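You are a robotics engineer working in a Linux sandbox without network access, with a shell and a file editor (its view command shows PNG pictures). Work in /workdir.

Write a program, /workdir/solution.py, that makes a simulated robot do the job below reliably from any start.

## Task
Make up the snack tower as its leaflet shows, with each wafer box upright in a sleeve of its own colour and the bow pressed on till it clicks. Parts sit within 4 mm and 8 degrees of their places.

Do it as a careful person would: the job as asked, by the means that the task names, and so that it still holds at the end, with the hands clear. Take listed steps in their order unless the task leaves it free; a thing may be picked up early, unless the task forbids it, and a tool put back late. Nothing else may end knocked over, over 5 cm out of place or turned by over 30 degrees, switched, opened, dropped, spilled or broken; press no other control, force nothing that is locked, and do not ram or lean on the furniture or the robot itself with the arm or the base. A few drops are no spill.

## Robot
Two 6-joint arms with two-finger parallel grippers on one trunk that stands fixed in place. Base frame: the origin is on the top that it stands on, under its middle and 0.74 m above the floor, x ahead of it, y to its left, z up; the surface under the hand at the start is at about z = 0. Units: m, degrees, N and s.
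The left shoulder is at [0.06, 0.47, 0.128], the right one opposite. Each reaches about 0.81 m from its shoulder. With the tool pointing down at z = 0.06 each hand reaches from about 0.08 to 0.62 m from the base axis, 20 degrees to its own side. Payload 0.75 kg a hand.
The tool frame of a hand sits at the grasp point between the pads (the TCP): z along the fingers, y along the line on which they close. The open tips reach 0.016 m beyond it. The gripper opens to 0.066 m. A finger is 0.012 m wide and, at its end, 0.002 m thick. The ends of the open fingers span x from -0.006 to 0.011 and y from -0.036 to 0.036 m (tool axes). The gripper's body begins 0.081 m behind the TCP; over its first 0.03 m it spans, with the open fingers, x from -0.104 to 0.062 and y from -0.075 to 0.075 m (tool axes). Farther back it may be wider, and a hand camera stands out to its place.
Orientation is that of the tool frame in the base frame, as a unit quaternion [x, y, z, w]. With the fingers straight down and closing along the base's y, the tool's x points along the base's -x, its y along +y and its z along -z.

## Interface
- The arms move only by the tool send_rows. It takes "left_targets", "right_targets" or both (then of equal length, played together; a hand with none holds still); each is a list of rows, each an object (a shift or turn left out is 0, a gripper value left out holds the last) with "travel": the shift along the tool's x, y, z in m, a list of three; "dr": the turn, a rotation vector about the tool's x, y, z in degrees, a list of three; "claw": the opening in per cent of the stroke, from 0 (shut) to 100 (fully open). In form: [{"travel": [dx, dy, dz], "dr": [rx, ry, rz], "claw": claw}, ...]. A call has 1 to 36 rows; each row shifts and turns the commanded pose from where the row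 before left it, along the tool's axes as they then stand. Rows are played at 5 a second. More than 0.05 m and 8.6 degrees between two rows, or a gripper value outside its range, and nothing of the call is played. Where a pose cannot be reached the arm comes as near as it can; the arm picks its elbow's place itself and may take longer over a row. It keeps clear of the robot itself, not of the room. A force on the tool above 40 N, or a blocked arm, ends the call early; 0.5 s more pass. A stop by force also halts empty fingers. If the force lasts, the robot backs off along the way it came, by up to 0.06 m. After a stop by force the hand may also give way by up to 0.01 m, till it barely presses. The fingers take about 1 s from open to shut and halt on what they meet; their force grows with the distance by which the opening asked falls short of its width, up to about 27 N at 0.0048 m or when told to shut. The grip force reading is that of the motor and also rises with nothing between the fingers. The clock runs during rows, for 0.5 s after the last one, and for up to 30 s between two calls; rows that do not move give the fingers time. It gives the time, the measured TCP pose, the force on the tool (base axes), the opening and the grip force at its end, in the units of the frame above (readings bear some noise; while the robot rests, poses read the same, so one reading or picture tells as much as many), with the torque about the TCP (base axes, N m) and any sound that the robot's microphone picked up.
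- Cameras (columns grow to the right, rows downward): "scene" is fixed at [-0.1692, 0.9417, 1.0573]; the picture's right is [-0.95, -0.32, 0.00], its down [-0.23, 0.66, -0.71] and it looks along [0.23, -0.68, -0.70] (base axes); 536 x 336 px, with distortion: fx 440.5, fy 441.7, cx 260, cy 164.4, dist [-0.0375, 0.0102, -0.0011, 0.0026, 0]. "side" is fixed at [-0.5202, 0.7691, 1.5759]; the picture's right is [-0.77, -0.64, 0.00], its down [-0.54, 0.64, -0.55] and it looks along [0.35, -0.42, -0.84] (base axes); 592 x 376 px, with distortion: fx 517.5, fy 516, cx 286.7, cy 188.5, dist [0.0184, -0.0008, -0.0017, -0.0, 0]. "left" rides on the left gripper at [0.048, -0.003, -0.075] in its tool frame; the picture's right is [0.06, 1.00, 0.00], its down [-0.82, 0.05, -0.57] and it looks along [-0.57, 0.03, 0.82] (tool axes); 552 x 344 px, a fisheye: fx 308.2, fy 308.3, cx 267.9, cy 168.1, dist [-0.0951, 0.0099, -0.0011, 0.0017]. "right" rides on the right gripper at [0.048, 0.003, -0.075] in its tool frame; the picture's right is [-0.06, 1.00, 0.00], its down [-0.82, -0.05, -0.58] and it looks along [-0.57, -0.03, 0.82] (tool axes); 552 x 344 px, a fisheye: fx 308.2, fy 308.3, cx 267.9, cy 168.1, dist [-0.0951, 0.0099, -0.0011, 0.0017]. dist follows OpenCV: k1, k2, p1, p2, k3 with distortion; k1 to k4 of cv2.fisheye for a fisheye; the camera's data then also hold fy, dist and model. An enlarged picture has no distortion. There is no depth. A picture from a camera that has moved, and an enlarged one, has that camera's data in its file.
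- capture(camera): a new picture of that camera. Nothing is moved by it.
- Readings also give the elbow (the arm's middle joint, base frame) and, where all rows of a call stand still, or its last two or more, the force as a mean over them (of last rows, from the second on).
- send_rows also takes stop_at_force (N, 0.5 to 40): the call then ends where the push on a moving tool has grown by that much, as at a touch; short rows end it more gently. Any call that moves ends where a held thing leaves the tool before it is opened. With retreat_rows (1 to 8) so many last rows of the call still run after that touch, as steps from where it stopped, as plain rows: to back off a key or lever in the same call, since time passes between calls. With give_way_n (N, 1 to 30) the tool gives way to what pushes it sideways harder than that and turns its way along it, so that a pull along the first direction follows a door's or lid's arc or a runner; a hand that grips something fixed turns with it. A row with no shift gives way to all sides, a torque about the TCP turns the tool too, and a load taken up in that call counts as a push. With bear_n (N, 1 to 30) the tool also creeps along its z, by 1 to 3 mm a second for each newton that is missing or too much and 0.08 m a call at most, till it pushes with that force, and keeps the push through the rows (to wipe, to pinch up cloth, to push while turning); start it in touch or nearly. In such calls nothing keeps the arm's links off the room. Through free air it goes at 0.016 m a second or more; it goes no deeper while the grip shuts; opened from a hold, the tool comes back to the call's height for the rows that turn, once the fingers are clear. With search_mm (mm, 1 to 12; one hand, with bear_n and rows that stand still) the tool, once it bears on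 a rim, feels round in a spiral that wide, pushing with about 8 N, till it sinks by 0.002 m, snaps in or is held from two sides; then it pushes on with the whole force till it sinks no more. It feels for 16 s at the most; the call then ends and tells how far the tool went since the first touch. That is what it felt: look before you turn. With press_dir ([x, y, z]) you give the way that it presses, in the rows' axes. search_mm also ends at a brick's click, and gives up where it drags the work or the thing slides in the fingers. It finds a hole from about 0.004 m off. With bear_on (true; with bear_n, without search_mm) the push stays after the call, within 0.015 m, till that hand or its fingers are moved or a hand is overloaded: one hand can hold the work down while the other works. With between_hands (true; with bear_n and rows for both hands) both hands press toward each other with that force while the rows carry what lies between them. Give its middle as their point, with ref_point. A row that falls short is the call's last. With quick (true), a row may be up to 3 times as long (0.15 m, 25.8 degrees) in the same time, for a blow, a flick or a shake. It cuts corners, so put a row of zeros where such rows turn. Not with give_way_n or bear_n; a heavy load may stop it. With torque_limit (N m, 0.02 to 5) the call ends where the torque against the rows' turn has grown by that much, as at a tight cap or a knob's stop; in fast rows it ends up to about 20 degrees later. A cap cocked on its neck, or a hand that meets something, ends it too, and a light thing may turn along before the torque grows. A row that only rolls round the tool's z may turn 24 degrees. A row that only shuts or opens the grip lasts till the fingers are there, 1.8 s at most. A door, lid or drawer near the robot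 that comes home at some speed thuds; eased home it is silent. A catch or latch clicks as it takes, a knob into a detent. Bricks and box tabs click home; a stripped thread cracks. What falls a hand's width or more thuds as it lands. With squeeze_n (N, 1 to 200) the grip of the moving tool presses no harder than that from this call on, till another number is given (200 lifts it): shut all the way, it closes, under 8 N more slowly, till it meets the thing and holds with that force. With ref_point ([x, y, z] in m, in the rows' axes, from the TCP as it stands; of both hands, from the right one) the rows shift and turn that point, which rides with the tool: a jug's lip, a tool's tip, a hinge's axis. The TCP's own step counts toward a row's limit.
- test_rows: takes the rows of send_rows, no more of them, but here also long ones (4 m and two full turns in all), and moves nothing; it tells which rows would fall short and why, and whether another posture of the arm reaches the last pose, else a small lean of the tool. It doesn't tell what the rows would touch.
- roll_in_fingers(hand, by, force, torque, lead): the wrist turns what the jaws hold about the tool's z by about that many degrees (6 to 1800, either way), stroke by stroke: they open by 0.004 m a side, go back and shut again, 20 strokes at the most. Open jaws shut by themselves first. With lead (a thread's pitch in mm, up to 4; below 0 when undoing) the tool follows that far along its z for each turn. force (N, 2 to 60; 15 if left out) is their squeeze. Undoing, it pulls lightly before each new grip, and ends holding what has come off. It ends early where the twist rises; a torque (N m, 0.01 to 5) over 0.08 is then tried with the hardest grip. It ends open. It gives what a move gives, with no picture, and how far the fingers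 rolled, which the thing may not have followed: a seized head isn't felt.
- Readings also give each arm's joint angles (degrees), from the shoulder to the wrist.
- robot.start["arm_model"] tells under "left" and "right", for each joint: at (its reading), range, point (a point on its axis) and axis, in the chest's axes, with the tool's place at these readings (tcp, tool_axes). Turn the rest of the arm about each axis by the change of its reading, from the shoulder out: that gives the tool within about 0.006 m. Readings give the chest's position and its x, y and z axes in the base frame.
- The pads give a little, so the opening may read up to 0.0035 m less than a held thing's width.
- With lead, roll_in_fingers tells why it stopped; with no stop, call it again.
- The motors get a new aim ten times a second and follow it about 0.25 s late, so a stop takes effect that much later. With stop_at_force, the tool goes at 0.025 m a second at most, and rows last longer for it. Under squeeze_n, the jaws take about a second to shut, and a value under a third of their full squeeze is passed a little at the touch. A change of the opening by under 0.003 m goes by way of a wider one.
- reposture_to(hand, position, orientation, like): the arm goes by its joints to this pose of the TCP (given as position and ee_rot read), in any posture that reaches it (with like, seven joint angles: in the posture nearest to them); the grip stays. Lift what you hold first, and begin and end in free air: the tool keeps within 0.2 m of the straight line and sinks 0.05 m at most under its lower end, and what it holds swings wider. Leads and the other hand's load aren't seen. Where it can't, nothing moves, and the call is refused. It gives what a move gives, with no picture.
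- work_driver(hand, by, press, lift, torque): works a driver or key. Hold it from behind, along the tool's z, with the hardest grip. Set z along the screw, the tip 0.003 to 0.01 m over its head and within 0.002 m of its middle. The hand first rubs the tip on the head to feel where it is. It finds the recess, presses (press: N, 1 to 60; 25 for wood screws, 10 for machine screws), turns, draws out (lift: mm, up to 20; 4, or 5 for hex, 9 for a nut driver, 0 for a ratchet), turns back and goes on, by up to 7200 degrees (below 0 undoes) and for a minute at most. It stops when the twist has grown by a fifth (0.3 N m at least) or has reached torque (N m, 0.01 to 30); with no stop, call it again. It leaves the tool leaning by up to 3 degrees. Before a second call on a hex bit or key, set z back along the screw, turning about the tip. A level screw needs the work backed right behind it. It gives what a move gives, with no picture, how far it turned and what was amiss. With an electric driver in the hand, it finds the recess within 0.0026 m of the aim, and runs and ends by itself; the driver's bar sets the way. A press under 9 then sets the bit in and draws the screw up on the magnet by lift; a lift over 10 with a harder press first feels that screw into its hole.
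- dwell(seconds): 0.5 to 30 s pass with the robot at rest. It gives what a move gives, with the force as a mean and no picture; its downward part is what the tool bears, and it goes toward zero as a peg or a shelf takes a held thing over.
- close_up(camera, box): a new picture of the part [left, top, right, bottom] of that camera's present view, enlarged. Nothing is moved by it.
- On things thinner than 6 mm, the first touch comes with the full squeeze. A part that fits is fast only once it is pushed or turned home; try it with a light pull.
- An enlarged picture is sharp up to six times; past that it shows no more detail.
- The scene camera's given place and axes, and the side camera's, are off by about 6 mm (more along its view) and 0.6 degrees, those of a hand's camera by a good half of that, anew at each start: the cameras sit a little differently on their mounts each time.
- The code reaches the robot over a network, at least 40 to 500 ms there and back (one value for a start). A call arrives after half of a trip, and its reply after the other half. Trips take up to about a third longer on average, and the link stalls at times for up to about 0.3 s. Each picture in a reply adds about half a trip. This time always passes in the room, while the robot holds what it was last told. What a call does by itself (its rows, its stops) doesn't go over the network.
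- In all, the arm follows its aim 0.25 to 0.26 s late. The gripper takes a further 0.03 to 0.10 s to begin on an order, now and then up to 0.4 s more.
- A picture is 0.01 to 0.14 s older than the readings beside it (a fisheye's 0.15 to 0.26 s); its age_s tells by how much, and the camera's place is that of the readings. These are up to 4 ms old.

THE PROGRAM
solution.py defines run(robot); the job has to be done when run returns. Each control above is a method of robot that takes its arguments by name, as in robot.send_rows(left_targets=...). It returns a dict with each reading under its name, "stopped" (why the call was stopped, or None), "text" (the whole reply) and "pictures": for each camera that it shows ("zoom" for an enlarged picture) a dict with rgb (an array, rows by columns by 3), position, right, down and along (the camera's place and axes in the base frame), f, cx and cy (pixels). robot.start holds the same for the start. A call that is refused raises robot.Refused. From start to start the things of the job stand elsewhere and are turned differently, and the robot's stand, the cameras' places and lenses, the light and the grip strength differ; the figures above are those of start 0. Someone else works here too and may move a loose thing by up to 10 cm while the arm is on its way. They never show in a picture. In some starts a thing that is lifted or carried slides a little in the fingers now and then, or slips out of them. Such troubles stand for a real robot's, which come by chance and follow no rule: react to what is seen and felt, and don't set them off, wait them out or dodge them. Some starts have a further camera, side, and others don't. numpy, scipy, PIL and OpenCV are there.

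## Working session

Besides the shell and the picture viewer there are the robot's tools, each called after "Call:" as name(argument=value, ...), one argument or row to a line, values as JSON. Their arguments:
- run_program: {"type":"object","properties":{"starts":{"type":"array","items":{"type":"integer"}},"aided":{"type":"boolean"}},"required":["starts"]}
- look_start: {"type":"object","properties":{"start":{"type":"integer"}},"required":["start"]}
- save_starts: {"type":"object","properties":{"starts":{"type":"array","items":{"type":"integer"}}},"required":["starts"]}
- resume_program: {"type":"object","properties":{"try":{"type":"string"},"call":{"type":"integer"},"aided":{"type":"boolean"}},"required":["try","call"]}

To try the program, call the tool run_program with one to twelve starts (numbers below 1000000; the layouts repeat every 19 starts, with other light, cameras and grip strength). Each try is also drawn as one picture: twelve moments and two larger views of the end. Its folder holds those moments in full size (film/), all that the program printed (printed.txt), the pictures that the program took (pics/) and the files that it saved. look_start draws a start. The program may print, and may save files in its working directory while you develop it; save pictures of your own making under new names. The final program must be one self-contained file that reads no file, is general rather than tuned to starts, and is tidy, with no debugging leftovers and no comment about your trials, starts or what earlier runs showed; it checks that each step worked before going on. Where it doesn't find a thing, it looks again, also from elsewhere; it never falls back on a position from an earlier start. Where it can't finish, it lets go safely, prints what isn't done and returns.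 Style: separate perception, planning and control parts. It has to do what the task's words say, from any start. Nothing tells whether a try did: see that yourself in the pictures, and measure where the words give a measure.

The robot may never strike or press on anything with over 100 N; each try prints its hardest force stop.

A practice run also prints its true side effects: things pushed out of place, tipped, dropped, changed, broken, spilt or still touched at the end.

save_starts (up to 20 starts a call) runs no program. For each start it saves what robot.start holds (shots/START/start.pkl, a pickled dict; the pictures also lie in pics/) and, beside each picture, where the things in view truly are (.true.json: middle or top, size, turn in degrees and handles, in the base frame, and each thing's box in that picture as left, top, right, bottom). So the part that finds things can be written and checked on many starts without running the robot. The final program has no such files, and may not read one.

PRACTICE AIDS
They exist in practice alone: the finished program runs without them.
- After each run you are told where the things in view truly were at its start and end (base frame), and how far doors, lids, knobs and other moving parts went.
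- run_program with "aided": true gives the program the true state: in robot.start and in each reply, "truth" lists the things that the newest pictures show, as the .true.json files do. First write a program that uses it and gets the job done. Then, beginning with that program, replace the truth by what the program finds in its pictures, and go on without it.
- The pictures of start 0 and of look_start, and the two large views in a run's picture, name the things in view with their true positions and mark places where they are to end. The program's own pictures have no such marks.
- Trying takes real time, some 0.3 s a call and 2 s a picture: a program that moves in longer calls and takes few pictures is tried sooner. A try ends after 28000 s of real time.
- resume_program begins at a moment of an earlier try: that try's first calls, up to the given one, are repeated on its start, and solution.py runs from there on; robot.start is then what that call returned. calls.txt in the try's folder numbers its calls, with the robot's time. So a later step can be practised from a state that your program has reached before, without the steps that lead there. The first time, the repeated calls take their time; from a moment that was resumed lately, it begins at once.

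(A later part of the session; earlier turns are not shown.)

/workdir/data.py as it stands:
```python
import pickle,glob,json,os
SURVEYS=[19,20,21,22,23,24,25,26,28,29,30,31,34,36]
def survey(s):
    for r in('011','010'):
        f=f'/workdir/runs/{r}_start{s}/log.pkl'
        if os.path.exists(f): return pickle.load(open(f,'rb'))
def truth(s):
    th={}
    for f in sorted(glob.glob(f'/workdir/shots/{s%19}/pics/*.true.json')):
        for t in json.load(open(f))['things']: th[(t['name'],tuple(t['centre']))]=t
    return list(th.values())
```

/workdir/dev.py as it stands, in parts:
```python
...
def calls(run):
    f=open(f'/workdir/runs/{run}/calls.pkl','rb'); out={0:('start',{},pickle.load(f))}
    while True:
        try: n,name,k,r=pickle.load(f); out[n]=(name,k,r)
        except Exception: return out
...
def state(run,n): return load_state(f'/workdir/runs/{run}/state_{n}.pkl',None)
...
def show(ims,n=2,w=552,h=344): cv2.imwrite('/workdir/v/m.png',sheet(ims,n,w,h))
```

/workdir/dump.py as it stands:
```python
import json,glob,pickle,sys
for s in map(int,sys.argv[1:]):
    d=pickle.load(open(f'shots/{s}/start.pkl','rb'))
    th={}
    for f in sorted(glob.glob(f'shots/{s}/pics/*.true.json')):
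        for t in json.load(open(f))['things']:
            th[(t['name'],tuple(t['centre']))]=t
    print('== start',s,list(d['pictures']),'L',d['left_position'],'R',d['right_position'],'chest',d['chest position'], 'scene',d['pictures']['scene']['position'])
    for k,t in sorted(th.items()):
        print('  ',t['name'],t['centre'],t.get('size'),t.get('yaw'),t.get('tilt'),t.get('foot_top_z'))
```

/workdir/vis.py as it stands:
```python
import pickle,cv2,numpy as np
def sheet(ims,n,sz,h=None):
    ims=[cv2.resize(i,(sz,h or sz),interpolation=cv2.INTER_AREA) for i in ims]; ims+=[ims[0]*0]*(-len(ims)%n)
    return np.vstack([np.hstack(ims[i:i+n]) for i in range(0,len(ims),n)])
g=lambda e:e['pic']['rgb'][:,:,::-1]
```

```bash
cd /workdir && cat src/j_job.py; cat exp/main.py; cat dev.py
```

```text
# ======================================================================
# Control: the steps of the job
# ======================================================================

# Poses from which the left camera first looks over its half of the table: x, y, z, yaw and tilt. The right mirrors them.
FIRST_LOOKS = [(0.22, 0.17, 0.28, -75, 5), (0.14, 0.14, 0.3, 150, 15), (0.38, 0.14, 0.3, 60, 15), (0.08, 0.2, 0.3, 30, 15),
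               (0.08, 0.26, 0.3, 0, 30), (0.14, 0.38, 0.3, -90, 0), (0.44, 0.38, 0.3, -90, 15), (0.44, 0.38, 0.3, 150, 30)]
# Views of the tower base for calibration: elevation, azimuth off the shoulder's direction, and roll.
CALIBRATION = [(70, 0, 80), (62, -55, 0), (55, 0, 0), (62, 55, 0), (70, 0, -80), (76, 0, -150)]
SQUEEZE = {GREEN_BOX: 12, ORANGE_BOX: 12, TUBE: 12, TIER: 20, BOW: 15}
# Sideways shifts for the successive tries at a seat.
TRIES = np.array([(0, 0, 0), (0, 0, 0), (0, 0, 0), (1, 0, 0), (-1, 0, 0), (0, 1, 0), (0, -1, 0), (0, 0, 0)]) * 0.0012
JUST_GRIPPED = np.r_[0.003, 0.0007, 0.003, np.radians([0.7, 1.5, 0.7])]
CARRIED = np.r_[0.002, 0.0002, 0.004, np.radians([0.2, 1, 0.2])]


class Load:
    """A part in the fingers: its shape in the tool's axes as planned, and how it has shifted from there."""

    def __init__(self, move, tool):
        self.kind, self.origin, self.planned = move.thing.shape, move.start, move.grip
        self.shape = self.kind.moved(inverse(move.grip.tool))
        step = step_between(np.eye(4), inverse(tool) @ move.start @ move.grip.tool)
        self.slip = nudged(np.eye(4), step * [1, 0, 1, 0, 1, 0])

    @property
    def grip(self):
        return replace(self.planned, tool=self.planned.tool @ inverse(self.slip))

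    @property
    def points(self):
        return apply(self.slip, np.concatenate([self.shape.corners, self.shape.points]))

    @property
    def foot(self):
        return apply(inverse(self.grip.tool), UP * self.kind.bottom)

    def thing(self, tool):
        return Thing(self.kind, tool @ inverse(self.grip.tool))


def holds(arm, grip):
    return -0.006 < arm.opening - grip.width < 0.004


class Job:
    def __init__(self, robot):
        self.world = World()
        self.arms = {side: Arm(robot, side) for side in SIDES}
        self.parked, self.random = set(), np.random.default_rng(0)
        self.unsure, self.leads = self.world.unsure, np.empty((0, 3))

    # ---- Moving about

    def other(self, arm):
        return next(other for other in self.arms.values() if other is not arm)

    def room(self, arm):
        other = self.other(arm)
        carried = other.load.thing(other.tool).solids if other.load else []
        return Room(solids_of(self.world.things) + self.unsure + other.solids + carried)

    def go(self, arm, goal):
        path = route(arm.side, arm.joints, goal, self.room(arm), arm.opening, arm.load.points if arm.load else None)
        if path is None:
            raise Trouble(f"the {arm.side} arm finds no free way")
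        self.parked.discard(arm.side)
        arm.follow(path)

    def park(self, arm):
        if arm.side not in self.parked:
            self.go(arm, pose([0.25, 0.45 * SIDES[arm.side], 0.3], pointing_down()))
            self.parked.add(arm.side)

    def clear_hands(self):
        """Sets down what is still held, and brings both hands open to their resting places."""
        for arm in sorted(self.arms.values(), key=lambda arm: arm.load is not None):
            if arm.load and holds(arm, arm.load.grip):
                self.set_aside(arm)
            arm.load = None
            self.park(arm)
            arm.synchronise(arm.read)
            arm.set_fingers(STROKE)

    def shots_from(self, arm, poses):
        """A shot from each of the poses that the arm can get to."""
        shots = []
        for T in poses:
            q = joints_for(arm.side, T)
            if within_limits(q) and self.room(arm).clearance(arm.side, q, arm.opening) > 0.015:
                self.go(arm, T)
                shots.append(arm.shoot())
        return shots

    def views_of(self, arm, points, distances, elevations, count):
        """Moves the arm's camera round some points, and yields a view from each place."""
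        eyes, target = [], points.mean(0)
        for _ in range(count):
            T = viewpoint(arm.side, arm.joints, arm.eye.mount, target, points, self.room(arm), distances, elevations, eyes)
            if T is None:
                raise Trouble(f"the {arm.side} camera finds no place to look from")
            self.go(arm, T)
            eyes.append(apply(T, arm.eye.mount[:3, 3]))
            yield arm.look()

    # ---- Looking over the table

    def look_over_table(self):
        """Finds the tower and the loose parts; where some are missing, it looks once more from other places."""
        self.clear_hands()
        self.unsure = self.world.unsure
        try:
            views = self.survey() if self.world.board else self.first_survey()
            self.world.take_stock(views)
            self.leads = self.world.leads(views)
            if any(map(self.world.missing, GRIPS)):
                views = views[::2] + self.survey()
                self.world.take_stock(views)
                self.leads = self.world.leads(views)
        finally:
            self.unsure = [] if self.world.board else self.world.unsure

    def first_survey(self):
        """Calibrates both arms on the tower base, and gives views of the whole table."""
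        near, wide = {}, {}
        for side, arm in self.arms.items():
            mirror, wander = SIDES[side], self.random.normal(size=5) * [0.01, 0.01, 0, 4, 2]
            first, *rest = [pose([x, y * mirror, z], pointing_down(yaw * mirror * DEG, tilt * DEG))
                            for x, y, z, yaw, tilt in FIRST_LOOKS + wander]
            self.go(arm, first)
            near[side] = [arm.shoot()]
            arm.eye.gains = white_balance([near[side][0].picture])
            target = search_base(arm.eye.view(near[side][0]))[:3, 3] + UP * 0.03
            facing = heading(target - shoulder(side))
            near[side] += self.shots_from(arm, [
                sighting_pose(arm.eye.mount, target, 0.29, elevation, facing + azimuth * mirror, roll * mirror)
                for elevation, azimuth, roll in np.radians(CALIBRATION)])
            wide[side] = self.shots_from(arm, rest)
            self.park(arm)
        base = calibrate({side: arm.eye for side, arm in self.arms.items()}, near)
        views = [arm.eye.view(shot) for side, arm in self.arms.items() for shot in near[side][::2] + wide[side]]
        self.world.base.pose = peg_turn(base, nearest_views(views, base[:3, 3] + UP * POST_TOP))
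        return views

    def survey(self):
        """Views that cover the table anew, above all the tower and the places where parts are or may be."""
        table = grid(np.arange(-0.1, 0.61, 0.04), np.arange(-0.52, 0.53, 0.04), [0.02])
        marked = np.array([*self.leads, *(thing.middle for thing in self.world.tower + self.world.loose)])
        points, need = np.concatenate([table, marked]), np.r_[np.ones(len(table)), np.full(len(marked), 12.0)]
        need[len(table):len(table) + len(self.leads)] = 60
        views = []
        for side, arm in self.arms.items():
            own = need * np.where(points[:, 1] * SIDES[side] > -0.1, 1, 0.1)
            views.append(arm.look())
            for _ in range(8):
                T, shown = outlook(side, arm.joints, views[-1], points, own, self.room(arm), self.random)
                views += map(arm.eye.view, self.shots_from(arm, [] if T is None else [T]))
                own, need = own * (1 - 0.6 * shown), need * (1 - 0.4 * shown)
            self.park(arm)
        return views

    def inspect(self, thing):
        """Looks at a lying part from close by, for its exact pose and for which end is up."""
        arm = min(self.arms.values(), key=lambda arm: norm(thing.middle - shoulder(arm.side)))
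        self.park(self.other(arm))
        arm.set_fingers(STROKE)
        top = apply(thing.pose, thing.shape.points)
        views, balance = [], 0.0
        for view in self.views_of(arm, top[top[:, 2] > thing.middle[2]] + UP * 0.012, (0.17, 0.21, 0.25), (50, 65), 4):
            views.append(view)
            if len(views) > 1:
                seen = confirm(thing, views, self.world.things)
                if seen is None:
                    raise Trouble(f"the {thing.shape.name} does not show where it was")
                thing.pose, balance = seen.pose, 1.0 if thing.shape is BOW else print_balance(seen, views)
                if abs(balance) > 0.25:
                    break
        thing.pose, thing.inspected = thing.pose @ pose(R=rot_x(np.pi * (balance < 0))), True

    # ---- Taking and putting down

    def take(self, arm, move):
        """Checks from above that the thing is still there, grips it and lifts it. False if it needs a new plan."""
        thing, grip = move.thing, move.grip
        self.park(self.other(arm))
        self.go(arm, raised(arm.side, move.start @ grip.tool, (move.start @ grip.tool)[2, 3] + 0.05))
        arm.set_fingers(grip.opening)
        seen = confirm(replace(thing, pose=move.start), [arm.look()], [t for t in self.world.things if t is not thing])
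        if seen is None:
            raise Trouble(f"the {thing.shape.name} does not show where it was")
        change, thing.pose, move.start = step_between(move.start, seen.pose), seen.pose, seen.pose
        if norm(change[:3]) > 0.01 or norm(change[3:]) > 15 * DEG:
            return False
        goal = seen.pose @ grip.tool
        arm.settle(shifted(goal, UP * 0.028), PAD, 0.002)
        if arm.lower(goal[2, 3], 0.012) > 0.006:
            arm.rise(0.04)
            raise Trouble(f"the fingers were held up above the {thing.shape.name}")
        arm.settle(goal, PAD, 0.0015, tries=2)
        arm.set_fingers(0, squeeze_n=SQUEEZE[thing.shape])
        if not holds(arm, grip):
            self.let_go(arm, grip)
            raise Trouble(f"the fingers did not close on the {thing.shape.name}")
        self.world.loose.remove(thing)
        arm.load = Load(move, arm.tool)
        arm.rise(0.03)
        self.gauge(arm, arm.look(), JUST_GRIPPED)
        return True

    def let_go(self, arm, grip):
        arm.set_fingers(max(grip.release, arm.opening + 0.008))
        arm.load = None
        arm.rise(0.045)

    def gauge(self, arm, view, spread=CARRIED):
        """Measures with the arm's own camera how the part sits in its fingers."""
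        load, inward = arm.load, inverse(view.tool)
        if not holds(arm, load.grip):
            raise Trouble(f"the {load.kind.name} slipped out of the fingers")
        behind = [solid.moved(inward) for solid in solids_of(self.world.things)]
        fit = find_held(load.shape, load.slip, [view.moved(inward)], behind, spread)
        if fit.quality < 0.25:
            raise Trouble(f"the {load.kind.name} does not show in the fingers")
        load.slip = fit.pose

    def put_down(self, arm, place, careful=True):
        """Sets the held part on the ground at a pose."""
        load = arm.load
        self.go(arm, shifted(place @ load.grip.tool, UP * 0.025))
        if careful:
            self.gauge(arm, arm.look())
        tool = place @ load.grip.tool
        arm.settle(shifted(tool, UP * 0.012), tolerance=0.002)
        arm.lower(tool[2, 3], 0.004, beyond=0.002 if careful else 0.008)
        self.let_go(arm, load.grip)
        self.world.loose.append(Thing(load.kind, place, inspected=True))

    def set_aside(self, arm):
        """Puts a part that could not be fitted down on a free spot, or else back where it was."""
        load = arm.load
        place = plan_setting_down(arm.side, load.thing(arm.tool), load.grip, self.world.things, self.world.ground)
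        self.put_down(arm, load.origin if place is None else place, careful=False)

    # ---- Fitting a part to the tower

    def sight_from_hand(self, arm, seat):
        """Measures the host and the held part with the arm's own camera."""
        view = arm.look()
        self.world.shift_tower(seat.host, self.world.sight_host(seat.host, view, arm.load.thing(arm.tool).solids))
        self.gauge(arm, view)

    def sight_from_side(self, arm, seat):
        """Measures a part that hides its seat against the host, with the other arm's camera."""
        load, helper = arm.load, self.other(arm)
        self.gauge(arm, arm.look())
        held = load.thing(arm.tool)
        points = apply(held.pose, held.shape.corners)
        points = points[points[:, 2] < points[:, 2].min() + 0.01] - UP * 0.004
        helper.set_fingers(STROKE)
        views = []
        for view in self.views_of(helper, points, (0.2, 0.24, 0.28), (18, 28, 38), 2):
            seen = self.world.sight_host(seat.host, view, held.solids + arm.solids)
            views.append(view.moved(inverse(arm.tool) @ seat.host.pose @ inverse(seen)))
        load.slip = find_held(load.shape, load.slip, views, [], doubt(0.003, 2)).pose

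    def insert(self, arm, seat, local):
        """Lowers the held part into its seat; a part that is held up is lifted, measured again and tried anew."""
        load, height = arm.load, seat.depth + HOVER
        sight = self.sight_from_side if seat.shape in (TIER, BOW) else self.sight_from_hand

        def seating():
            return seat.host.pose @ local @ load.grip.tool

        if sight == self.sight_from_hand:
            self.go(arm, raised(arm.side, seating(), self.world.tower_top + 0.015 + load.foot[2]))
            sight(arm, seat)
        self.go(arm, shifted(seating(), UP * (height + 0.004)))
        for shift in TRIES:
            sight(arm, seat)
            tool, before = shifted(seating(), shift), arm.tool
            arm.settle(shifted(tool, UP * height), load.foot)
            if norm((apply(before, load.foot) - apply(tool, load.foot))[:2]) > 0.007:
                continue
            if arm.lower(tool[2, 3], 0.004, beyond=0.002) < 0.006:
                self.gauge(arm, arm.look())
                if arm.tool[2, 3] - seating()[2, 3] < 0.006:
                    return
            arm.rise(seating()[2, 3] + height + 0.002 - arm.tool[2, 3])
        raise Trouble(f"the {seat.shape.name} does not go into its place")

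    def check_seated(self, arm, seat, local):
        view, world = arm.look(), self.world
        if seat.shape is not TIER:
            world.shift_tower(seat.host, world.sight_host(seat.host, view, seat.shape.at(seat.pose)))
        fit = fit_edges(shape_edges(seat.shape, solids_of(world.tower)), seat.host.pose @ local, [view], doubt(0.003, 3))
        if fit.quality < 0.3 or not world.accept(seat, fit.pose):
            raise Trouble(f"the {seat.shape.name} does not sit in its place")

    def carry_out(self, move, seat):
        arm = self.arms[move.side]
        if not self.take(arm, move):
            return
        if seat is None:
            return self.put_down(arm, move.goal)
        local = inverse(seat.host.pose) @ move.goal
        self.insert(arm, seat, local)
        if seat.shape is BOW:
            self.press(arm)
        self.let_go(arm, move.grip)
        self.park(self.other(arm))
        self.check_seated(arm, seat, local)

    def press(self, arm):
        start = arm.tool
        for down in np.arange(0.003, 0.025, 0.003):
            arm.follow([joints_for(arm.side, shifted(start, -UP * down))], free=False)
            print("press", down, arm.tool[2, 3] - start[2, 3], arm.reply[arm.side + "_ft_force"])
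        arm.follow([arm.joints], free=False)

    # ---- Deciding what to do next

    def next_move(self, seats):
        """The next move toward filling these seats, and the seat if that move ends in one."""
        world = self.world
        parts = [thing for thing in world.loose if any(seat.shape is thing.shape for seat in seats)]
        places = {shape: [seat.pose for seat in seats if seat.shape is shape] for shape in GRIPS}
        rises = seats[0].rises
        for least in (0.0, -0.003):
            moves = [plan_fitting([thing], places[thing.shape], rises, world.things, least) for thing in parts]
            if any(moves):
                move = min(filter(None, moves), key=lambda move: move.cost)
                return move, min(seats, key=lambda seat: norm((seat.pose - move.goal)[:3, 3]))
            for thing in parts:
                if thing.lying and not thing.inspected:
                    self.inspect(thing)
                move = plan_standing(thing, places[thing.shape], rises, world.things, world.ground, least)
                if thing.lying and not move:
                    move = plan_laying(thing, world.things, world.ground, least)
                if move:
                    return move, None
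        raise Trouble(f"no way is found to bring a {seats[0].shape.name} to its place")

    def run(self, stale=True):
        """Works through the leaflet's steps, and looks over the table anew whenever one goes wrong."""
        troubles = 0
        while troubles < 6 and self.world.open_seats:
            try:
                if stale:
                    self.look_over_table()
                    stale = False
                else:
                    self.carry_out(*self.next_move(self.world.open_seats))
            except Trouble as trouble:
                print(f"Looking again: {trouble}.")
                troubles, stale = troubles + 1, True
        self.clear_hands()

import pickle, time, traceback, io, os, builtins
MM=np.r_[[1e3]*3,[1/DEG]*3]
SHAPES={s.name:s for s in(BASE,PEG,TIER,BOW,TUBE,GREEN_BOX,ORANGE_BOX,BOARD,LEAFLET)}
class Recorder:
    def __init__(self, robot):
        self.robot=robot; self.start=robot.start; self.Refused=robot.Refused; self.calls=[]; self.f=open('log.txt','w',buffering=1); self.truth=robot.start.get('truth'); self.n0=0; self.store=open('calls.pkl','wb'); pickle.dump(self.start,self.store); self.t=0
    def note(self,*a): builtins.print('#%d t%.0f c%.0f'%(self.n0,self.t,time.process_time()),*a,file=self.f)
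    def __getattr__(self,name):
        def call(**k):
            try: r=getattr(self.robot,name)(**k)
            except self.robot.Refused as e: self.note('REFUSED',name,e); raise
            self.n0+=1; pickle.dump((self.n0,name,k,r),self.store); self.store.flush(); self.t=r.get('time_s',self.t)
            if r.get('truth'): self.truth=r['truth']
            if r.get('stopped'): self.note('STOP',name,r['stopped'])
            for line in r.get('text','').split('\n'):
                if any(w in line.lower() for w in('sound','click','thud','heard')): self.note('SOUND',line[:200])
            return r
        return call
def dump_state(job,name):
    class P(pickle.Pickler):
        def persistent_id(s,o):
            if isinstance(o,Shape) and SHAPES.get(o.name) is o: return ('shape',o.name)
            if isinstance(o,Recorder): return ('robot',)
            if isinstance(o,type) and globals().get(o.__name__) is o and o.__name__ in('Job','World','Thing','Seat','Arm','HandEye','Load'): return ('class',o.__name__)
    P(open(name,'wb')).dump(job)
def load_state(name,R):
    class U(pickle.Unpickler):
        def persistent_load(s,p): return SHAPES[p[1]] if p[0]=='shape' else R if p[0]=='robot' else globals()[p[1]]
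    return U(open(name,'rb')).load()
def f1(v): return '['+' '.join('%.1f'%x for x in v)+']'
def instrument(R):
    G=globals(); G['print']=lambda *a:R.note('PRINT',*a)
    def wrap(owner,name,after,before=None):
        f=owner[name] if owner is G else getattr(owner,name)
        def g(*a,**k):
            if before: before(*a,**k)
            r=f(*a,**k)
            msg=after(r,*a,**k) if after else None
            if msg: R.note(name,msg)
            return r
        owner.__setitem__(name,g) if owner is G else setattr(owner,name,g)
    def nearest(p):
        if not R.truth: return ''
        t=min(R.truth,key=lambda t:norm(t['centre']-p)); return 'TRUE %s %s y%s t%s'%(t['name'],f1(np.array(t['centre'])*1e3),t.get('yaw'),t.get('tilt'))
    desc=lambda t:'%s%s%s'%(t.shape.name[:2],f1(t.middle*1e3),'L' if t.lying else '')
    wrap(World,'take_stock',lambda r,w,v:'base %s %.1f; '%(f1(w.base.pose[:3,3]*1e3),heading(w.base.pose[:,0])/DEG)+' '.join(map(desc,w.loose))+' missing %s filled %s'%([w.missing(s) for s in GRIPS],''.join('01'[int(s.filled)] for s in w.seats)))
    wrap(G,'calibrate',lambda r,h,s:[f1(x.offsets/DEG) for x in h.values()])
    wrap(G,'find_held',lambda r,s,slip,v,*a,**k:'q%.2f n%d %s from %s'%(r.quality,r.samples,f1(step_between(np.eye(4),r.pose)*MM),f1(step_between(np.eye(4),slip)*MM)))
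    wrap(G,'print_balance',lambda r,*a:'%.2f'%r)
    fe=G['fit_edges']; last=[None]
    def fe2(*a,**k): last[0]=fe(*a,**k); return last[0]
    G['fit_edges']=fe2; q=lambda:'q%.2f n%d'%(last[0].quality,last[0].samples)
    rf=G['refit']; fits=[]
    def rf2(*a,**k): fits.append(rf(*a,**k)); return fits[-1]
    G['refit']=rf2
    def conf(r,t,v,*a,**k):
        f=max(fits,key=lambda f:f.quality)
        return None if len(v)>4 and (r is not None or t.middle[2]>.06) else '%s %s q%.2f n%d %s'%(desc(t),r is not None,f.quality,f.samples,f1(step_between(t.pose,f.pose)*MM))
    wrap(G,'confirm',conf,lambda *a,**k:fits.clear())
    wrap(World,'sight_host',lambda r,w,h,*a:'%s %s'%(q(),f1(step_between(levelled(h.pose),r)*MM)))
    wrap(Arm,'settle',lambda r,a,goal,tip=(0,0,0),*x,**k:not r and '%s %s'%(r,f1((apply(a.tool,tip)-apply(goal,tip))*1e3)))
    st=[None]
    wrap(Arm,'lower',lambda r,a,goal,*x,**k:'left %.1f drift %s F%s'%(r*1e3,f1(step_between(st[0],a.tool)[:2]*1e3),f1(a.reply[a.side+'_ft_force'])),lambda a,*x,**k:st.__setitem__(0,a.tool))
    wrap(Arm,'set_fingers',lambda r,a,o,**k:o==0 and '%.1f -> %.1f F%.1f'%(o*1e3,a.opening*1e3,a.reply[a.side+'_grasp_force']))
    wrap(Job,'check_seated',lambda r,j,a,s,g:'%s miss %s %s'%(q(),f1(step_between(s.pose,last[0].pose)[:3]*1e3),nearest(Thing(s.shape,s.pose).middle)))
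    wrap(Job,'next_move',lambda r,j,s:'==== %s %s w%.0f lean%.0f cost%.1f -> %s %s'%(r[0].side,desc(r[0].thing),r[0].grip.width*1e3,np.arctan2(r[0].grip.tool[2,0],-r[0].grip.tool[2,2])/DEG,r[0].cost,f1(r[0].goal[:3,3]*1e3),'seat' if r[1] else 'ground'),lambda j,s:dump_state(j,'state_%d.pkl'%R.n0))
def run(robot):
    R=Recorder(robot); instrument(R)
    try:
        if RESUME:
            job=load_state('/workdir/runs/%s/state_%d.pkl'%RESUME,R); R.n0=RESUME[1]
        else:
            job=Job(R)
        if STEPS: job.world.steps=[job.world.steps[i] for i in STEPS]
        job.run(not RESUME); R.note('END',''.join('01'[int(s.filled)] for s in job.world.seats))
    except Exception: R.note(traceback.format_exc())
import glob,pickle,time,sys
for f in sorted(glob.glob('/workdir/src/[a-y]_*.py')): exec(compile(open(f).read(),f,'exec'))
from data import *
from vis import sheet
np.set_printoptions(linewidth=200,suppress=True,precision=2)
def rpose(r,h): return pose(r[h+'_position'],Rotation.from_quat(r[h+'_ee_rot']).as_matrix())
def draw(view,srcs,sc=1.5,im=None,col=(255,255,0)):
    if im is None: im=cv2.resize(np.ascontiguousarray(view.picture['rgb'][:,:,::-1]),None,fx=sc,fy=sc,interpolation=cv2.INTER_CUBIC)
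    for e,T in srcs:
        P,D,_=e(view,T)
        if not len(P): continue
        k=view.seen[view.index(view.project(P))]; P=P[k];D=D[k]
        for a,b in zip(view.project(P-D*9e-4),view.project(P+D*9e-4)): cv2.line(im,tuple((((a+.5)*sc-.5)*16).astype(int)),tuple((((b+.5)*sc-.5)*16).astype(int)),col,1,cv2.LINE_AA,4)
    return im
MM=np.r_[[1e3]*3,[1/DEG]*3]
import devlib
NOM={h:pose([.048,-.003*SIDES[h],-.074],rot_exp(np.radians(r))) for h,r in (('left',[-28.09,-26.41,83.65]),('right',[-26.85,-28.51,90.21]))}
def survey_shots(s):
    log,mv=survey(s); out={}
    for h in SIDES:
        qs=[m[3] for m in mv if m[0]==h][-8:-1]
        out[h]=[(e['pic'],joints_for(h,devlib.fk(h,q))) for e,q in zip([e for e in log if e['cam']==h],qs)]
    return out
def refine_dims(build,g,items,names,rounds=5,span=3,fixed=()):
    """items: [view,pose]; build(g)->Shape"""
    g=np.array(g,float)
    for it in range(rounds):
        S=build(g); n=len(g); A=np.diag([1e12 if k in fixed else 1/.003**2 for k in names]); b=np.zeros(n); Q=[]
        Sd=[build(g+1e-7*v) for v in np.eye(n)]
        for item in items:
            v=item[0]; f=fit_edges(shape_edges(S),item[1],[v],doubt(.01,3),(span*2,span)); item[1]=T=f.pose; Q.append(f.quality)
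            allp=lambda S:joined([s.edges(v.eye) for s in S.at(T)])[0]
            P0=allp(S); P,D,C=shape_edges(S)(v,T); idx=np.array([np.abs(P0-p).sum(1).argmin() for p in P]); sh=v.seen[v.index(v.project(P))]
            off,st,jac,_=trace_edges(v,P,D,C,T[:3,3],span); vt=st*np.exp(-.5*(off/(span/2))**2); k=vt.argmax(1); r=off[np.arange(len(k)),k]; w=vt.max(1)
            cols=[]
            for s in Sd:
                P1=allp(s); cols.append((((P1-P0)/1e-7)[idx][sh]*jac[:,:3]).sum(1) if len(P1)==len(P0) else 0*r)
            J=np.c_[np.array(cols).T,jac]; H=J.T@(J*w[:,None]); gg=J.T@(w*r); H[n:,n:]+=np.diag(1/doubt(.01,3)**2); K=H[:n,n:]@np.linalg.inv(H[n:,n:]); A+=H[:n,:n]-K@H[n:,:n]; b+=gg[:n]-K@gg[n:]
        g=g+np.linalg.solve(A,b); print(' '.join('%s %.2f'%(k,x*1e3) for k,x in zip(names,g)),'q %.3f'%np.mean(Q))
    return g
def survey_views(s):
    cal=pickle.load(open('/workdir/cal.pkl','rb')); hands={h:HandEye(h,NOM[h]) for h in SIDES}
    for h in SIDES: vars(hands[h]).update(cal[s][0][h])
    return [hands[h].view(Shot(p,q,.066)) for h,v in survey_shots(s).items() for p,q in v],cal[s][1]
def mosaic(views,T,xs,ys):
    P=apply(T,grid(xs,ys,[0])); ims=[]
    for v in views:
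        u=v.project(P).astype(np.float32); im=cv2.remap(v.picture['rgb'].astype(np.float32),u[:,0].reshape(len(xs),-1),u[:,1].reshape(len(xs),-1),cv2.INTER_LINEAR)
        im[~v.seen[v.index(u)].reshape(len(xs),-1)]=np.nan; ims.append(im)
    return np.nan_to_num(np.nanmedian(ims,0)).astype(np.uint8)[:,:,::-1].copy()
def calls(run):
    f=open(f'/workdir/runs/{run}/calls.pkl','rb'); out={0:('start',{},pickle.load(f))}
    while True:
        try: n,name,k,r=pickle.load(f); out[n]=(name,k,r)
        except Exception: return out
exec(open('/workdir/exp/main.py').read().split('def instrument')[0])
def state(run,n): return load_state(f'/workdir/runs/{run}/state_{n}.pkl',None)
def view_at(C,n,job):
    name,k,r=C[n]; arm=job.arms[k['camera']]; m=n
    while arm.side+'_position' not in C[m][2]: m-=1
    arm.take(C[m][2]); return arm.eye.view(Shot(r['pictures'][arm.side],arm.read,arm.opening))
def views_in(C,a,b,job): return [view_at(C,n,job) for n in range(a,b+1) if n in C and C[n][0]=='capture']
def show(ims,n=2,w=552,h=344): cv2.imwrite('/workdir/v/m.png',sheet(ims,n,w,h))
```

```bash
cd /workdir && ls runs | tail -12; cut -c1-220 runs/015_start12/log.txt | head -90
```

```text
011_start30
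011_start31
011_start34
011_start36
012_start0
012_start4
013_start0
014_start12
014_start4
015_start12
015_start18
015_start4
#64 t139 c16 calibrate ['[0.9 -0.4 0.2 0.2 1.6 -1.4]', '[-0.6 -0.7 0.1 3.4 -1.4 2.0]']
#64 t139 c34 take_stock base [193.2 -8.7 8.7] 20.2; gr[99.7 295.1 47.5] gr[238.2 192.3 56.5] gr[334.3 272.9 56.5] or[357.9 58.1 56.5] or[415.8 -3.5 56.5] or[448.4 266.4 56.5] tu[217.0 -418.4 38.0] tu[115.9 -175.8 38.0] t
#64 t139 c34 next_move ==== right up[368.3 -255.7 45.5] w28 lean0 cost0.5 -> [192.9 -8.5 119.0] seat
#67 t171 c35 confirm up[368.3 -255.7 45.5] True q0.59 n196 [-1.6 -0.4 1.2 -0.1 -0.2 0.3]
#71 t176 c35 lower left -0.1 drift [-0.4 0.3] F[1.0 0.1 2.9]
#72 t178 c35 set_fingers 0.0 -> 27.3 F17.0
#74 t179 c36 find_held q0.56 n143 [-2.3 -0.1 -2.2 -0.1 -0.3 -0.1] from [-1.9 0.0 -2.0 0.0 -0.2 0.0]
#76 t185 c37 find_held q0.46 n143 [-2.0 -0.1 -2.3 -0.2 -0.5 -0.1] from [-2.3 -0.1 -2.2 -0.1 -0.3 -0.1]
#79 t192 c38 sight_host q0.68 n145 [0.8 0.6 0.5 -0.2 -0.1 -0.0]
#81 t201 c41 sight_host q0.56 n65 [0.5 1.1 -1.3 0.1 0.1 0.2]
#81 t201 c42 find_held q0.63 n411 [-5.4 1.7 -0.6 0.2 -0.2 -0.2] from [-2.0 -0.1 -2.3 -0.2 -0.5 -0.1]
#89 t210 c42 lower left 1.0 drift [0.0 0.4] F[1.8 5.6 2.7]
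#90 t210 c42 find_held q0.45 n141 [-2.2 0.3 -2.3 0.2 -0.3 -0.2] from [-5.4 1.7 -0.6 0.2 -0.2 -0.2]
#94 t219 c43 check_seated q0.49 n185 miss [1.2 -2.5 1.4] TRUE upper tier [192.0 -12.0 156.0] y19.0 t0
#94 t219 c43 next_move ==== left bo[164.5 355.2 23.0] w40 lean8 cost0.6 -> [194.3 -11.1 183.4] seat
#98 t228 c44 confirm bo[164.5 355.2 23.0] True q0.40 n37 [-1.8 0.3 3.3 0.1 -0.1 -7.1]
#102 t233 c44 lower left -0.4 drift [0.6 0.3] F[0.3 0.8 4.4]
#105 t237 c44 set_fingers 0.0 -> 39.8 F14.2
#107 t238 c45 find_held q0.21 n28 [-0.7 0.6 2.5 0.6 -0.2 0.1] from [-0.1 0.0 0.7 0.0 0.0 0.0]
#107 t238 c45 PRINT Looking again: the bow does not show in the fingers.
#116 t249 c45 lower left -3.9 drift [2.0 -0.6] F[-0.3 0.3 13.5]
#157 t335 c68 confirm bo[224.7 377.9 22.9] True q0.53 n150 [3.3 -0.3 -0.5 -0.1 0.0 5.6]
#157 t335 c69 take_stock base [191.9 -9.7 10.0] 20.2; gr[99.9 295.3 47.5] gr[237.5 192.5 56.5] gr[334.4 273.8 56.5] or[356.7 56.1 56.5] or[417.2 -4.2 56.5] or[448.9 266.3 56.5] tu[214.8 -418.1 38.0] tu[115.8 -175.5 38.0]
#157 t335 c70 next_move ==== left bo[227.9 377.6 23.0] w40 lean-8 cost0.5 -> [192.1 -9.0 184.7] seat
#160 t356 c71 confirm bo[227.9 377.6 23.0] True q0.39 n35 [3.5 0.3 0.1 -0.2 0.0 7.2]
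#164 t361 c71 lower left -1.8 drift [0.2 0.2] F[0.1 -1.2 3.5]
#165 t362 c71 set_fingers 0.0 -> 38.5 F13.8
#167 t364 c71 find_held q0.42 n23 [-1.2 -0.2 -0.9 -0.1 1.1 0.0] from [-0.6 0.0 -2.4 0.0 0.1 0.0]
#169 t369 c72 find_held q0.38 n22 [-0.6 -0.2 -1.6 -0.1 1.2 0.0] from [-1.2 -0.2 -0.9 -0.1 1.1 0.0]
#172 t376 c74 sight_host q0.43 n104 [3.6 0.1 -3.5 0.1 -0.4 -0.1]
#174 t383 c76 sight_host q0.50 n150 [-0.0 0.7 -1.3 0.4 -0.3 0.0]
#174 t383 c76 find_held q0.23 n113 [-2.8 -2.5 -2.5 0.7 -0.9 -0.2] from [-0.6 -0.2 -1.6 -0.1 1.2 0.0]
#180 t390 c76 SOUND heard: snap
#180 t390 c76 lower left -2.2 drift [-2.0 0.1] F[2.8 -11.8 3.8]
#181 t390 c77 find_held q0.24 n25 [-3.8 -2.6 2.4 0.7 -0.5 -0.2] from [-2.8 -2.5 -2.5 0.7 -0.9 -0.2]
#181 t390 c77 PRINT Looking again: the bow does not show in the fingers.
#185 t401 c78 STOP send_rows stopped in row 10 (left hand): the held thing left the tool; the commanded pose is now the measured one
#185 t401 c78 PRINT Looking again: the left arm stopped: stopped in row 10 (left hand): the held thing left the tool; the commanded pose is now the measured one.
#190 t409 c78 SOUND heard: thud
#203 t432 c87 PRINT Looking again: the left arm finds no free way.
#245 t525 c107 confirm tu[115.8 -175.5 38.0] True q0.45 n197 [-0.0 0.1 1.5 -0.2 -0.1 0.9]
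#245 t525 c108 confirm bo[106.8 101.3 207.6] False q0.07 n37 [0.0 -0.2 1.0 -0.3 0.1 0.0]
#245 t525 c110 take_stock base [107.3 104.5 9.9] -0.2; gr[99.1 295.2 47.5] gr[237.5 192.2 56.5] gr[334.5 273.0 56.5] or[355.8 56.0 56.5] or[415.8 -4.0 56.5] or[447.9 266.4 56.5] tu[215.5 -417.3 38.0] tu[115.8 -175.5 38.0
#282 t631 c138 take_stock base [110.2 103.8 7.1] -0.4; gr[99.7 295.7 47.5] gr[238.3 191.3 56.5] gr[335.5 272.8 56.5] or[358.8 55.7 56.5] or[416.0 -3.8 56.5] or[449.5 266.7 56.5] tu[214.6 -415.9 38.0] tu[116.1 -175.1 38.0
#282 t631 c139 PRINT Looking again: no way is found to bring a upper tier to its place.
#323 t732 c155 confirm gr[99.7 295.7 47.5] True q0.61 n171 [0.7 0.5 -1.0 -0.4 -0.3 2.1]
#323 t732 c159 confirm up[107.1 104.6 154.5] False q0.08 n848 [-9.9 7.9 1.8 0.4 1.8 -7.2]
#323 t732 c162 take_stock base [109.0 104.6 7.7] -0.0; gr[100.5 296.1 47.5] gr[238.0 193.9 56.5] gr[334.5 274.5 56.5] or[359.0 57.4 56.5] or[417.8 -4.6 56.5] or[448.8 267.2 56.5] tu[217.4 -418.0 38.0] tu[116.7 -175.8 38.
#359 t821 c195 take_stock base [110.4 104.2 7.7] -0.2; gr[101.1 295.6 47.5] gr[239.6 193.2 56.5] gr[335.3 273.5 56.5] or[359.1 56.7 56.5] or[418.0 -4.7 56.5] or[449.0 266.6 56.5] tu[213.3 -417.5 38.0] tu[114.4 -175.2 38.
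#359 t821 c195 PRINT Looking again: no way is found to bring a upper tier to its place.
#363 t847 c195 END 000000000000
```

```bash
cd /workdir && cat data.py vis.py | head -60; python3 dump.py 12 | cut -c1-200
```

```text
import pickle,glob,json,os
SURVEYS=[19,20,21,22,23,24,25,26,28,29,30,31,34,36]
def survey(s):
    for r in('011','010'):
        f=f'/workdir/runs/{r}_start{s}/log.pkl'
        if os.path.exists(f): return pickle.load(open(f,'rb'))
def truth(s):
    th={}
    for f in sorted(glob.glob(f'/workdir/shots/{s%19}/pics/*.true.json')):
        for t in json.load(open(f))['things']: th[(t['name'],tuple(t['centre']))]=t
    return list(th.values())
import pickle,cv2,numpy as np
def sheet(ims,n,sz,h=None):
    ims=[cv2.resize(i,(sz,h or sz),interpolation=cv2.INTER_AREA) for i in ims]; ims+=[ims[0]*0]*(-len(ims)%n)
    return np.vstack([np.hstack(ims[i:i+n]) for i in range(0,len(ims),n)])
g=lambda e:e['pic']['rgb'][:,:,::-1]
== start 12 ['scene', 'right', 'left', 'side'] L [0.2712, 0.2286, 0.3324] R [0.3002, -0.4701, 0.3265] chest [-0.0, 0.0001, 0.128] scene [-0.3142  0.5367  0.6541]
   red dishcloth [0.398, -0.514, 0.019] None None None None
   ribbon bow [0.17, 0.353, 0.024] [0.042, 0.042, 0.047] 79.0 0 [0.0, 0.047]
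   sweet tube [0.114, -0.176, 0.038] [0.022, 0.022, 0.076] -26.0 0 [0.0, 0.076]
   sweet tube [0.197, -0.313, 0.047] [0.022, 0.022, 0.076] -18.0 0 [0.009, 0.085]
   sweet tube [0.21, -0.42, 0.038] [0.022, 0.022, 0.076] 4.0 0 [0.0, 0.076]
   sweet tube [0.436, -0.135, 0.047] [0.022, 0.022, 0.076] -41.0 0 [0.009, 0.085]
   tower base [0.192, -0.011, 0.073] [0.196, 0.196, 0.127] 19.0 0 [0.009, 0.136]
   tower kit board [0.309, -0.035, 0.011] [0.64, 0.3, 0.021] -90.0 0 [0.0, 0.021]
   upper tier [0.364, -0.26, 0.046] [0.156, 0.156, 0.073] -90.0 0 [0.009, 0.082]
   wafer box [0.104, 0.294, 0.048] [0.044, 0.016, 0.095] -64.0 0 [0.0, 0.095]
   wafer box [0.24, 0.19, 0.057] [0.044, 0.016, 0.095] -13.0 0 [0.009, 0.104]
   wafer box [0.338, 0.269, 0.057] [0.044, 0.016, 0.095] 73.0 0 [0.009, 0.104]
   wafer box [0.357, 0.052, 0.057] [0.044, 0.016, 0.095] 128.0 0 [0.009, 0.104]
   wafer box [0.416, -0.009, 0.057] [0.044, 0.016, 0.095] -44.0 0 [0.009, 0.104]
   wafer box [0.451, 0.26, 0.057] [0.044, 0.016, 0.095] 80.0 0 [0.009, 0.104]
   yellow duster [0.365, 0.435, 0.014] None None None None
```

```bash
cd /workdir && export OMP_NUM_THREADS=1 OPENBLAS_NUM_THREADS=1 && cut -c1-200 runs/015_start18/log.txt | sed -n 1,45p; cat > t1.py <<'E'
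exec(open('dev.py').read())
ims=[]
for run,st,ns in (('015_start12',157,(160,169,172,174)),('015_start18',99,None)):
    C=calls(run); job=state(run,st)
    if ns is None: ns=[n for n in range(100,135) if C[n][0]=='capture']
    print(run,ns,[C[n][1]['camera'] for n in ns])
    for n in ns[:8]:
        ims.append(C[n][2]['pictures'][C[n][1]['camera']]['rgb'][:,:,::-1])
show(ims[:9],3)
E
python3 t1.py
```

```text
#70 t163 c19 calibrate ['[1.1 -0.1 -0.4 -1.8 1.2 0.5]', '[1.8 0.0 0.3 -4.6 -1.9 -2.7]']
#70 t163 c39 take_stock base [289.1 36.7 8.0] 81.4; gr[508.5 130.7 56.5] gr[135.1 239.4 47.5] gr[225.7 381.5 47.5] or[223.3 248.2 56.5] or[447.8 359.9 47.5] or[170.0 363.1 47.5] tu[129.9 -297.5 38.0] 
#70 t163 c39 next_move ==== right up[419.0 -231.1 45.5] w28 lean-18 cost0.8 -> [288.8 36.6 118.3] seat
#73 t198 c39 confirm up[419.0 -231.1 45.5] True q0.76 n142 [-0.5 0.9 -1.0 0.2 0.2 -0.0]
#77 t204 c39 lower left -1.1 drift [-1.0 -0.6] F[1.2 1.4 2.3]
#78 t206 c39 set_fingers 0.0 -> 27.5 F17.7
#80 t208 c40 find_held q0.68 n129 [-1.1 -0.1 -1.3 -0.4 0.3 0.3] from [-0.7 0.0 -1.5 0.0 -0.1 0.0]
#82 t216 c41 find_held q0.48 n129 [-1.0 -0.0 -1.4 -0.3 0.2 0.2] from [-1.1 -0.1 -1.3 -0.4 0.3 0.3]
#85 t223 c43 sight_host q0.68 n122 [-0.7 0.1 1.3 -0.3 -0.2 -0.3]
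#87 t231 c45 sight_host q0.52 n218 [0.1 0.5 1.0 -0.5 -0.1 0.0]
#87 t231 c45 find_held q0.54 n391 [-2.4 1.3 -2.0 0.3 -0.4 -0.1] from [-1.0 -0.0 -1.4 -0.3 0.2 0.2]
#94 t240 c45 lower left 2.4 drift [0.6 -0.5] F[2.2 4.7 10.5]
#95 t240 c46 find_held q0.46 n128 [-1.0 0.3 -1.4 -0.0 0.3 0.1] from [-2.4 1.3 -2.0 0.3 -0.4 -0.1]
#99 t248 c46 check_seated q0.57 n141 miss [0.3 -1.8 0.6] TRUE upper tier [289.0 38.0 156.0] y171.0 t0
#99 t248 c46 next_move ==== left bo[456.4 62.4 32.0] w40 lean-8 cost0.5 -> [289.1 34.5 181.9] seat
#103 t260 c47 confirm bo[456.4 62.4 32.0] False q0.30 n35 [-1.5 1.6 -1.5 -0.0 -0.1 -44.0]
#103 t260 c47 PRINT Looking again: the bow does not show where it was.
#144 t356 c66 confirm gr[508.5 130.7 56.5] True q0.66 n199 [0.3 -1.0 1.6 -0.3 0.1 -3.0]
#144 t356 c66 confirm gr[135.1 239.4 47.5] True q0.57 n229 [-0.1 0.2 0.5 -0.1 -0.4 -1.6]
#144 t356 c66 confirm or[223.3 248.2 56.5] True q0.71 n239 [0.3 -0.2 0.3 -0.1 -0.4 0.9]
#144 t356 c67 confirm or[170.0 363.1 47.5] True q0.65 n247 [0.1 -0.5 1.0 0.0 0.1 1.6]
#144 t356 c69 confirm bo[456.4 62.4 32.0] False q0.35 n301 [-0.9 0.6 -0.4 0.1 0.1 -2.8]
#144 t356 c69 confirm bo[288.5 36.6 205.7] False q0.06 n94 [22.0 5.9 -2.1 0.4 -0.1 -8.1]
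#144 t356 c70 take_stock base [287.9 36.5 8.7] 80.8; gr[508.9 129.7 56.5] gr[135.0 239.5 47.5] gr[225.4 381.8 47.5] or[223.6 248.1 56.5] or[448.2 359.6 47.5] or[170.2 362.6 47.5] tu[128.9 -298.2 38.0]
#144 t356 c70 next_move ==== left bo[455.1 62.9 32.0] w40 lean-8 cost0.6 -> [288.5 36.4 182.7] seat
#147 t374 c70 confirm bo[455.1 62.9 32.0] False q0.31 n35 [-1.0 0.5 0.4 0.0 -0.0 -6.5]
#147 t374 c70 PRINT Looking again: the bow does not show where it was.
#188 t456 c87 confirm gr[135.0 239.5 47.5] True q0.78 n290 [0.0 0.7 -0.3 -0.1 0.2 3.1]
#188 t456 c90 confirm bo[455.1 62.9 32.0] False q0.33 n355 [0.8 -0.4 1.1 0.2 0.2 -2.4]
#188 t456 c94 take_stock base [288.5 36.2 8.6] 81.2; gr[509.0 129.0 56.5] gr[135.0 240.2 47.5] gr[225.2 381.2 47.5] or[223.3 249.2 56.5] or[448.8 359.2 47.5] or[170.2 363.2 47.5] tu[129.3 -298.1 38.0]
#224 t543 c115 take_stock base [288.6 36.0 9.8] 81.6; gr[507.2 129.0 56.5] gr[134.4 239.7 47.5] gr[225.2 380.7 47.5] or[222.9 248.4 56.5] or[447.5 359.5 47.5] or[169.5 362.8 47.5] tu[129.5 -298.1 38.0
#224 t543 c115 next_move ==== left bo[455.8 61.6 32.0] w40 lean8 cost0.5 -> [288.4 37.2 183.8] seat
#227 t562 c116 confirm bo[455.8 61.6 32.0] True q0.40 n35 [0.1 -2.4 5.2 -0.0 0.0 3.7]
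#231 t567 c116 lower left -1.1 drift [0.4 0.0] F[1.2 -1.2 2.7]
#232 t569 c116 set_fingers 0.0 -> 38.7 F13.3
#234 t571 c116 find_held q0.20 n25 [-0.2 0.2 -1.1 -0.2 1.2 -0.0] from [2.2 0.0 -5.1 0.0 0.5 0.0]
#234 t571 c116 PRINT Looking again: the bow does not show in the fingers.
#245 t593 c118 lower left -2.5 drift [-0.3 -2.5] F[0.2 2.2 12.5]
#286 t691 c135 confirm gr[507.2 129.0 56.5] True q0.60 n232 [1.3 0.9 0.6 -0.1 -0.2 0.0]
#286 t691 c138 confirm bo[289.0 36.1 205.8] False q0.06 n62 [-0.6 0.1 -0.9 0.5 0.1 0.0]
#286 t691 c139 take_stock base [289.1 35.8 8.9] 81.5; gr[508.5 129.9 56.5] gr[135.5 238.9 47.5] gr[226.2 381.0 47.5] or[223.8 248.4 56.5] or[448.8 359.3 47.5] or[170.7 362.5 47.5] tu[129.8 -297.6 38.0
#286 t691 c139 next_move ==== left bo[108.1 98.3 23.0] w40 lean-8 cost0.5 -> [289.0 35.9 182.8] seat
#289 t708 c140 confirm bo[108.1 98.3 23.0] False q0.35 n35 [0.3 0.8 -2.1 -0.1 -0.1 -2.4]
#289 t708 c140 PRINT Looking again: the bow does not show where it was.
#330 t799 c161 confirm or[170.7 362.5 47.5] True q0.62 n233 [-0.9 -0.0 1.8 -0.1 0.2 0.1]
015_start12 (160, 169, 172, 174) ['left', 'left', 'right', 'right']
015_start18 [103, 109, 111, 113, 115, 117, 119, 121, 123, 125, 127, 129, 131, 133] ['left', 'left', 'left', 'left', 'left', 'left', 'left', 'left', 'left', 'left', 'right', 'right', 'right', 'right']
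```

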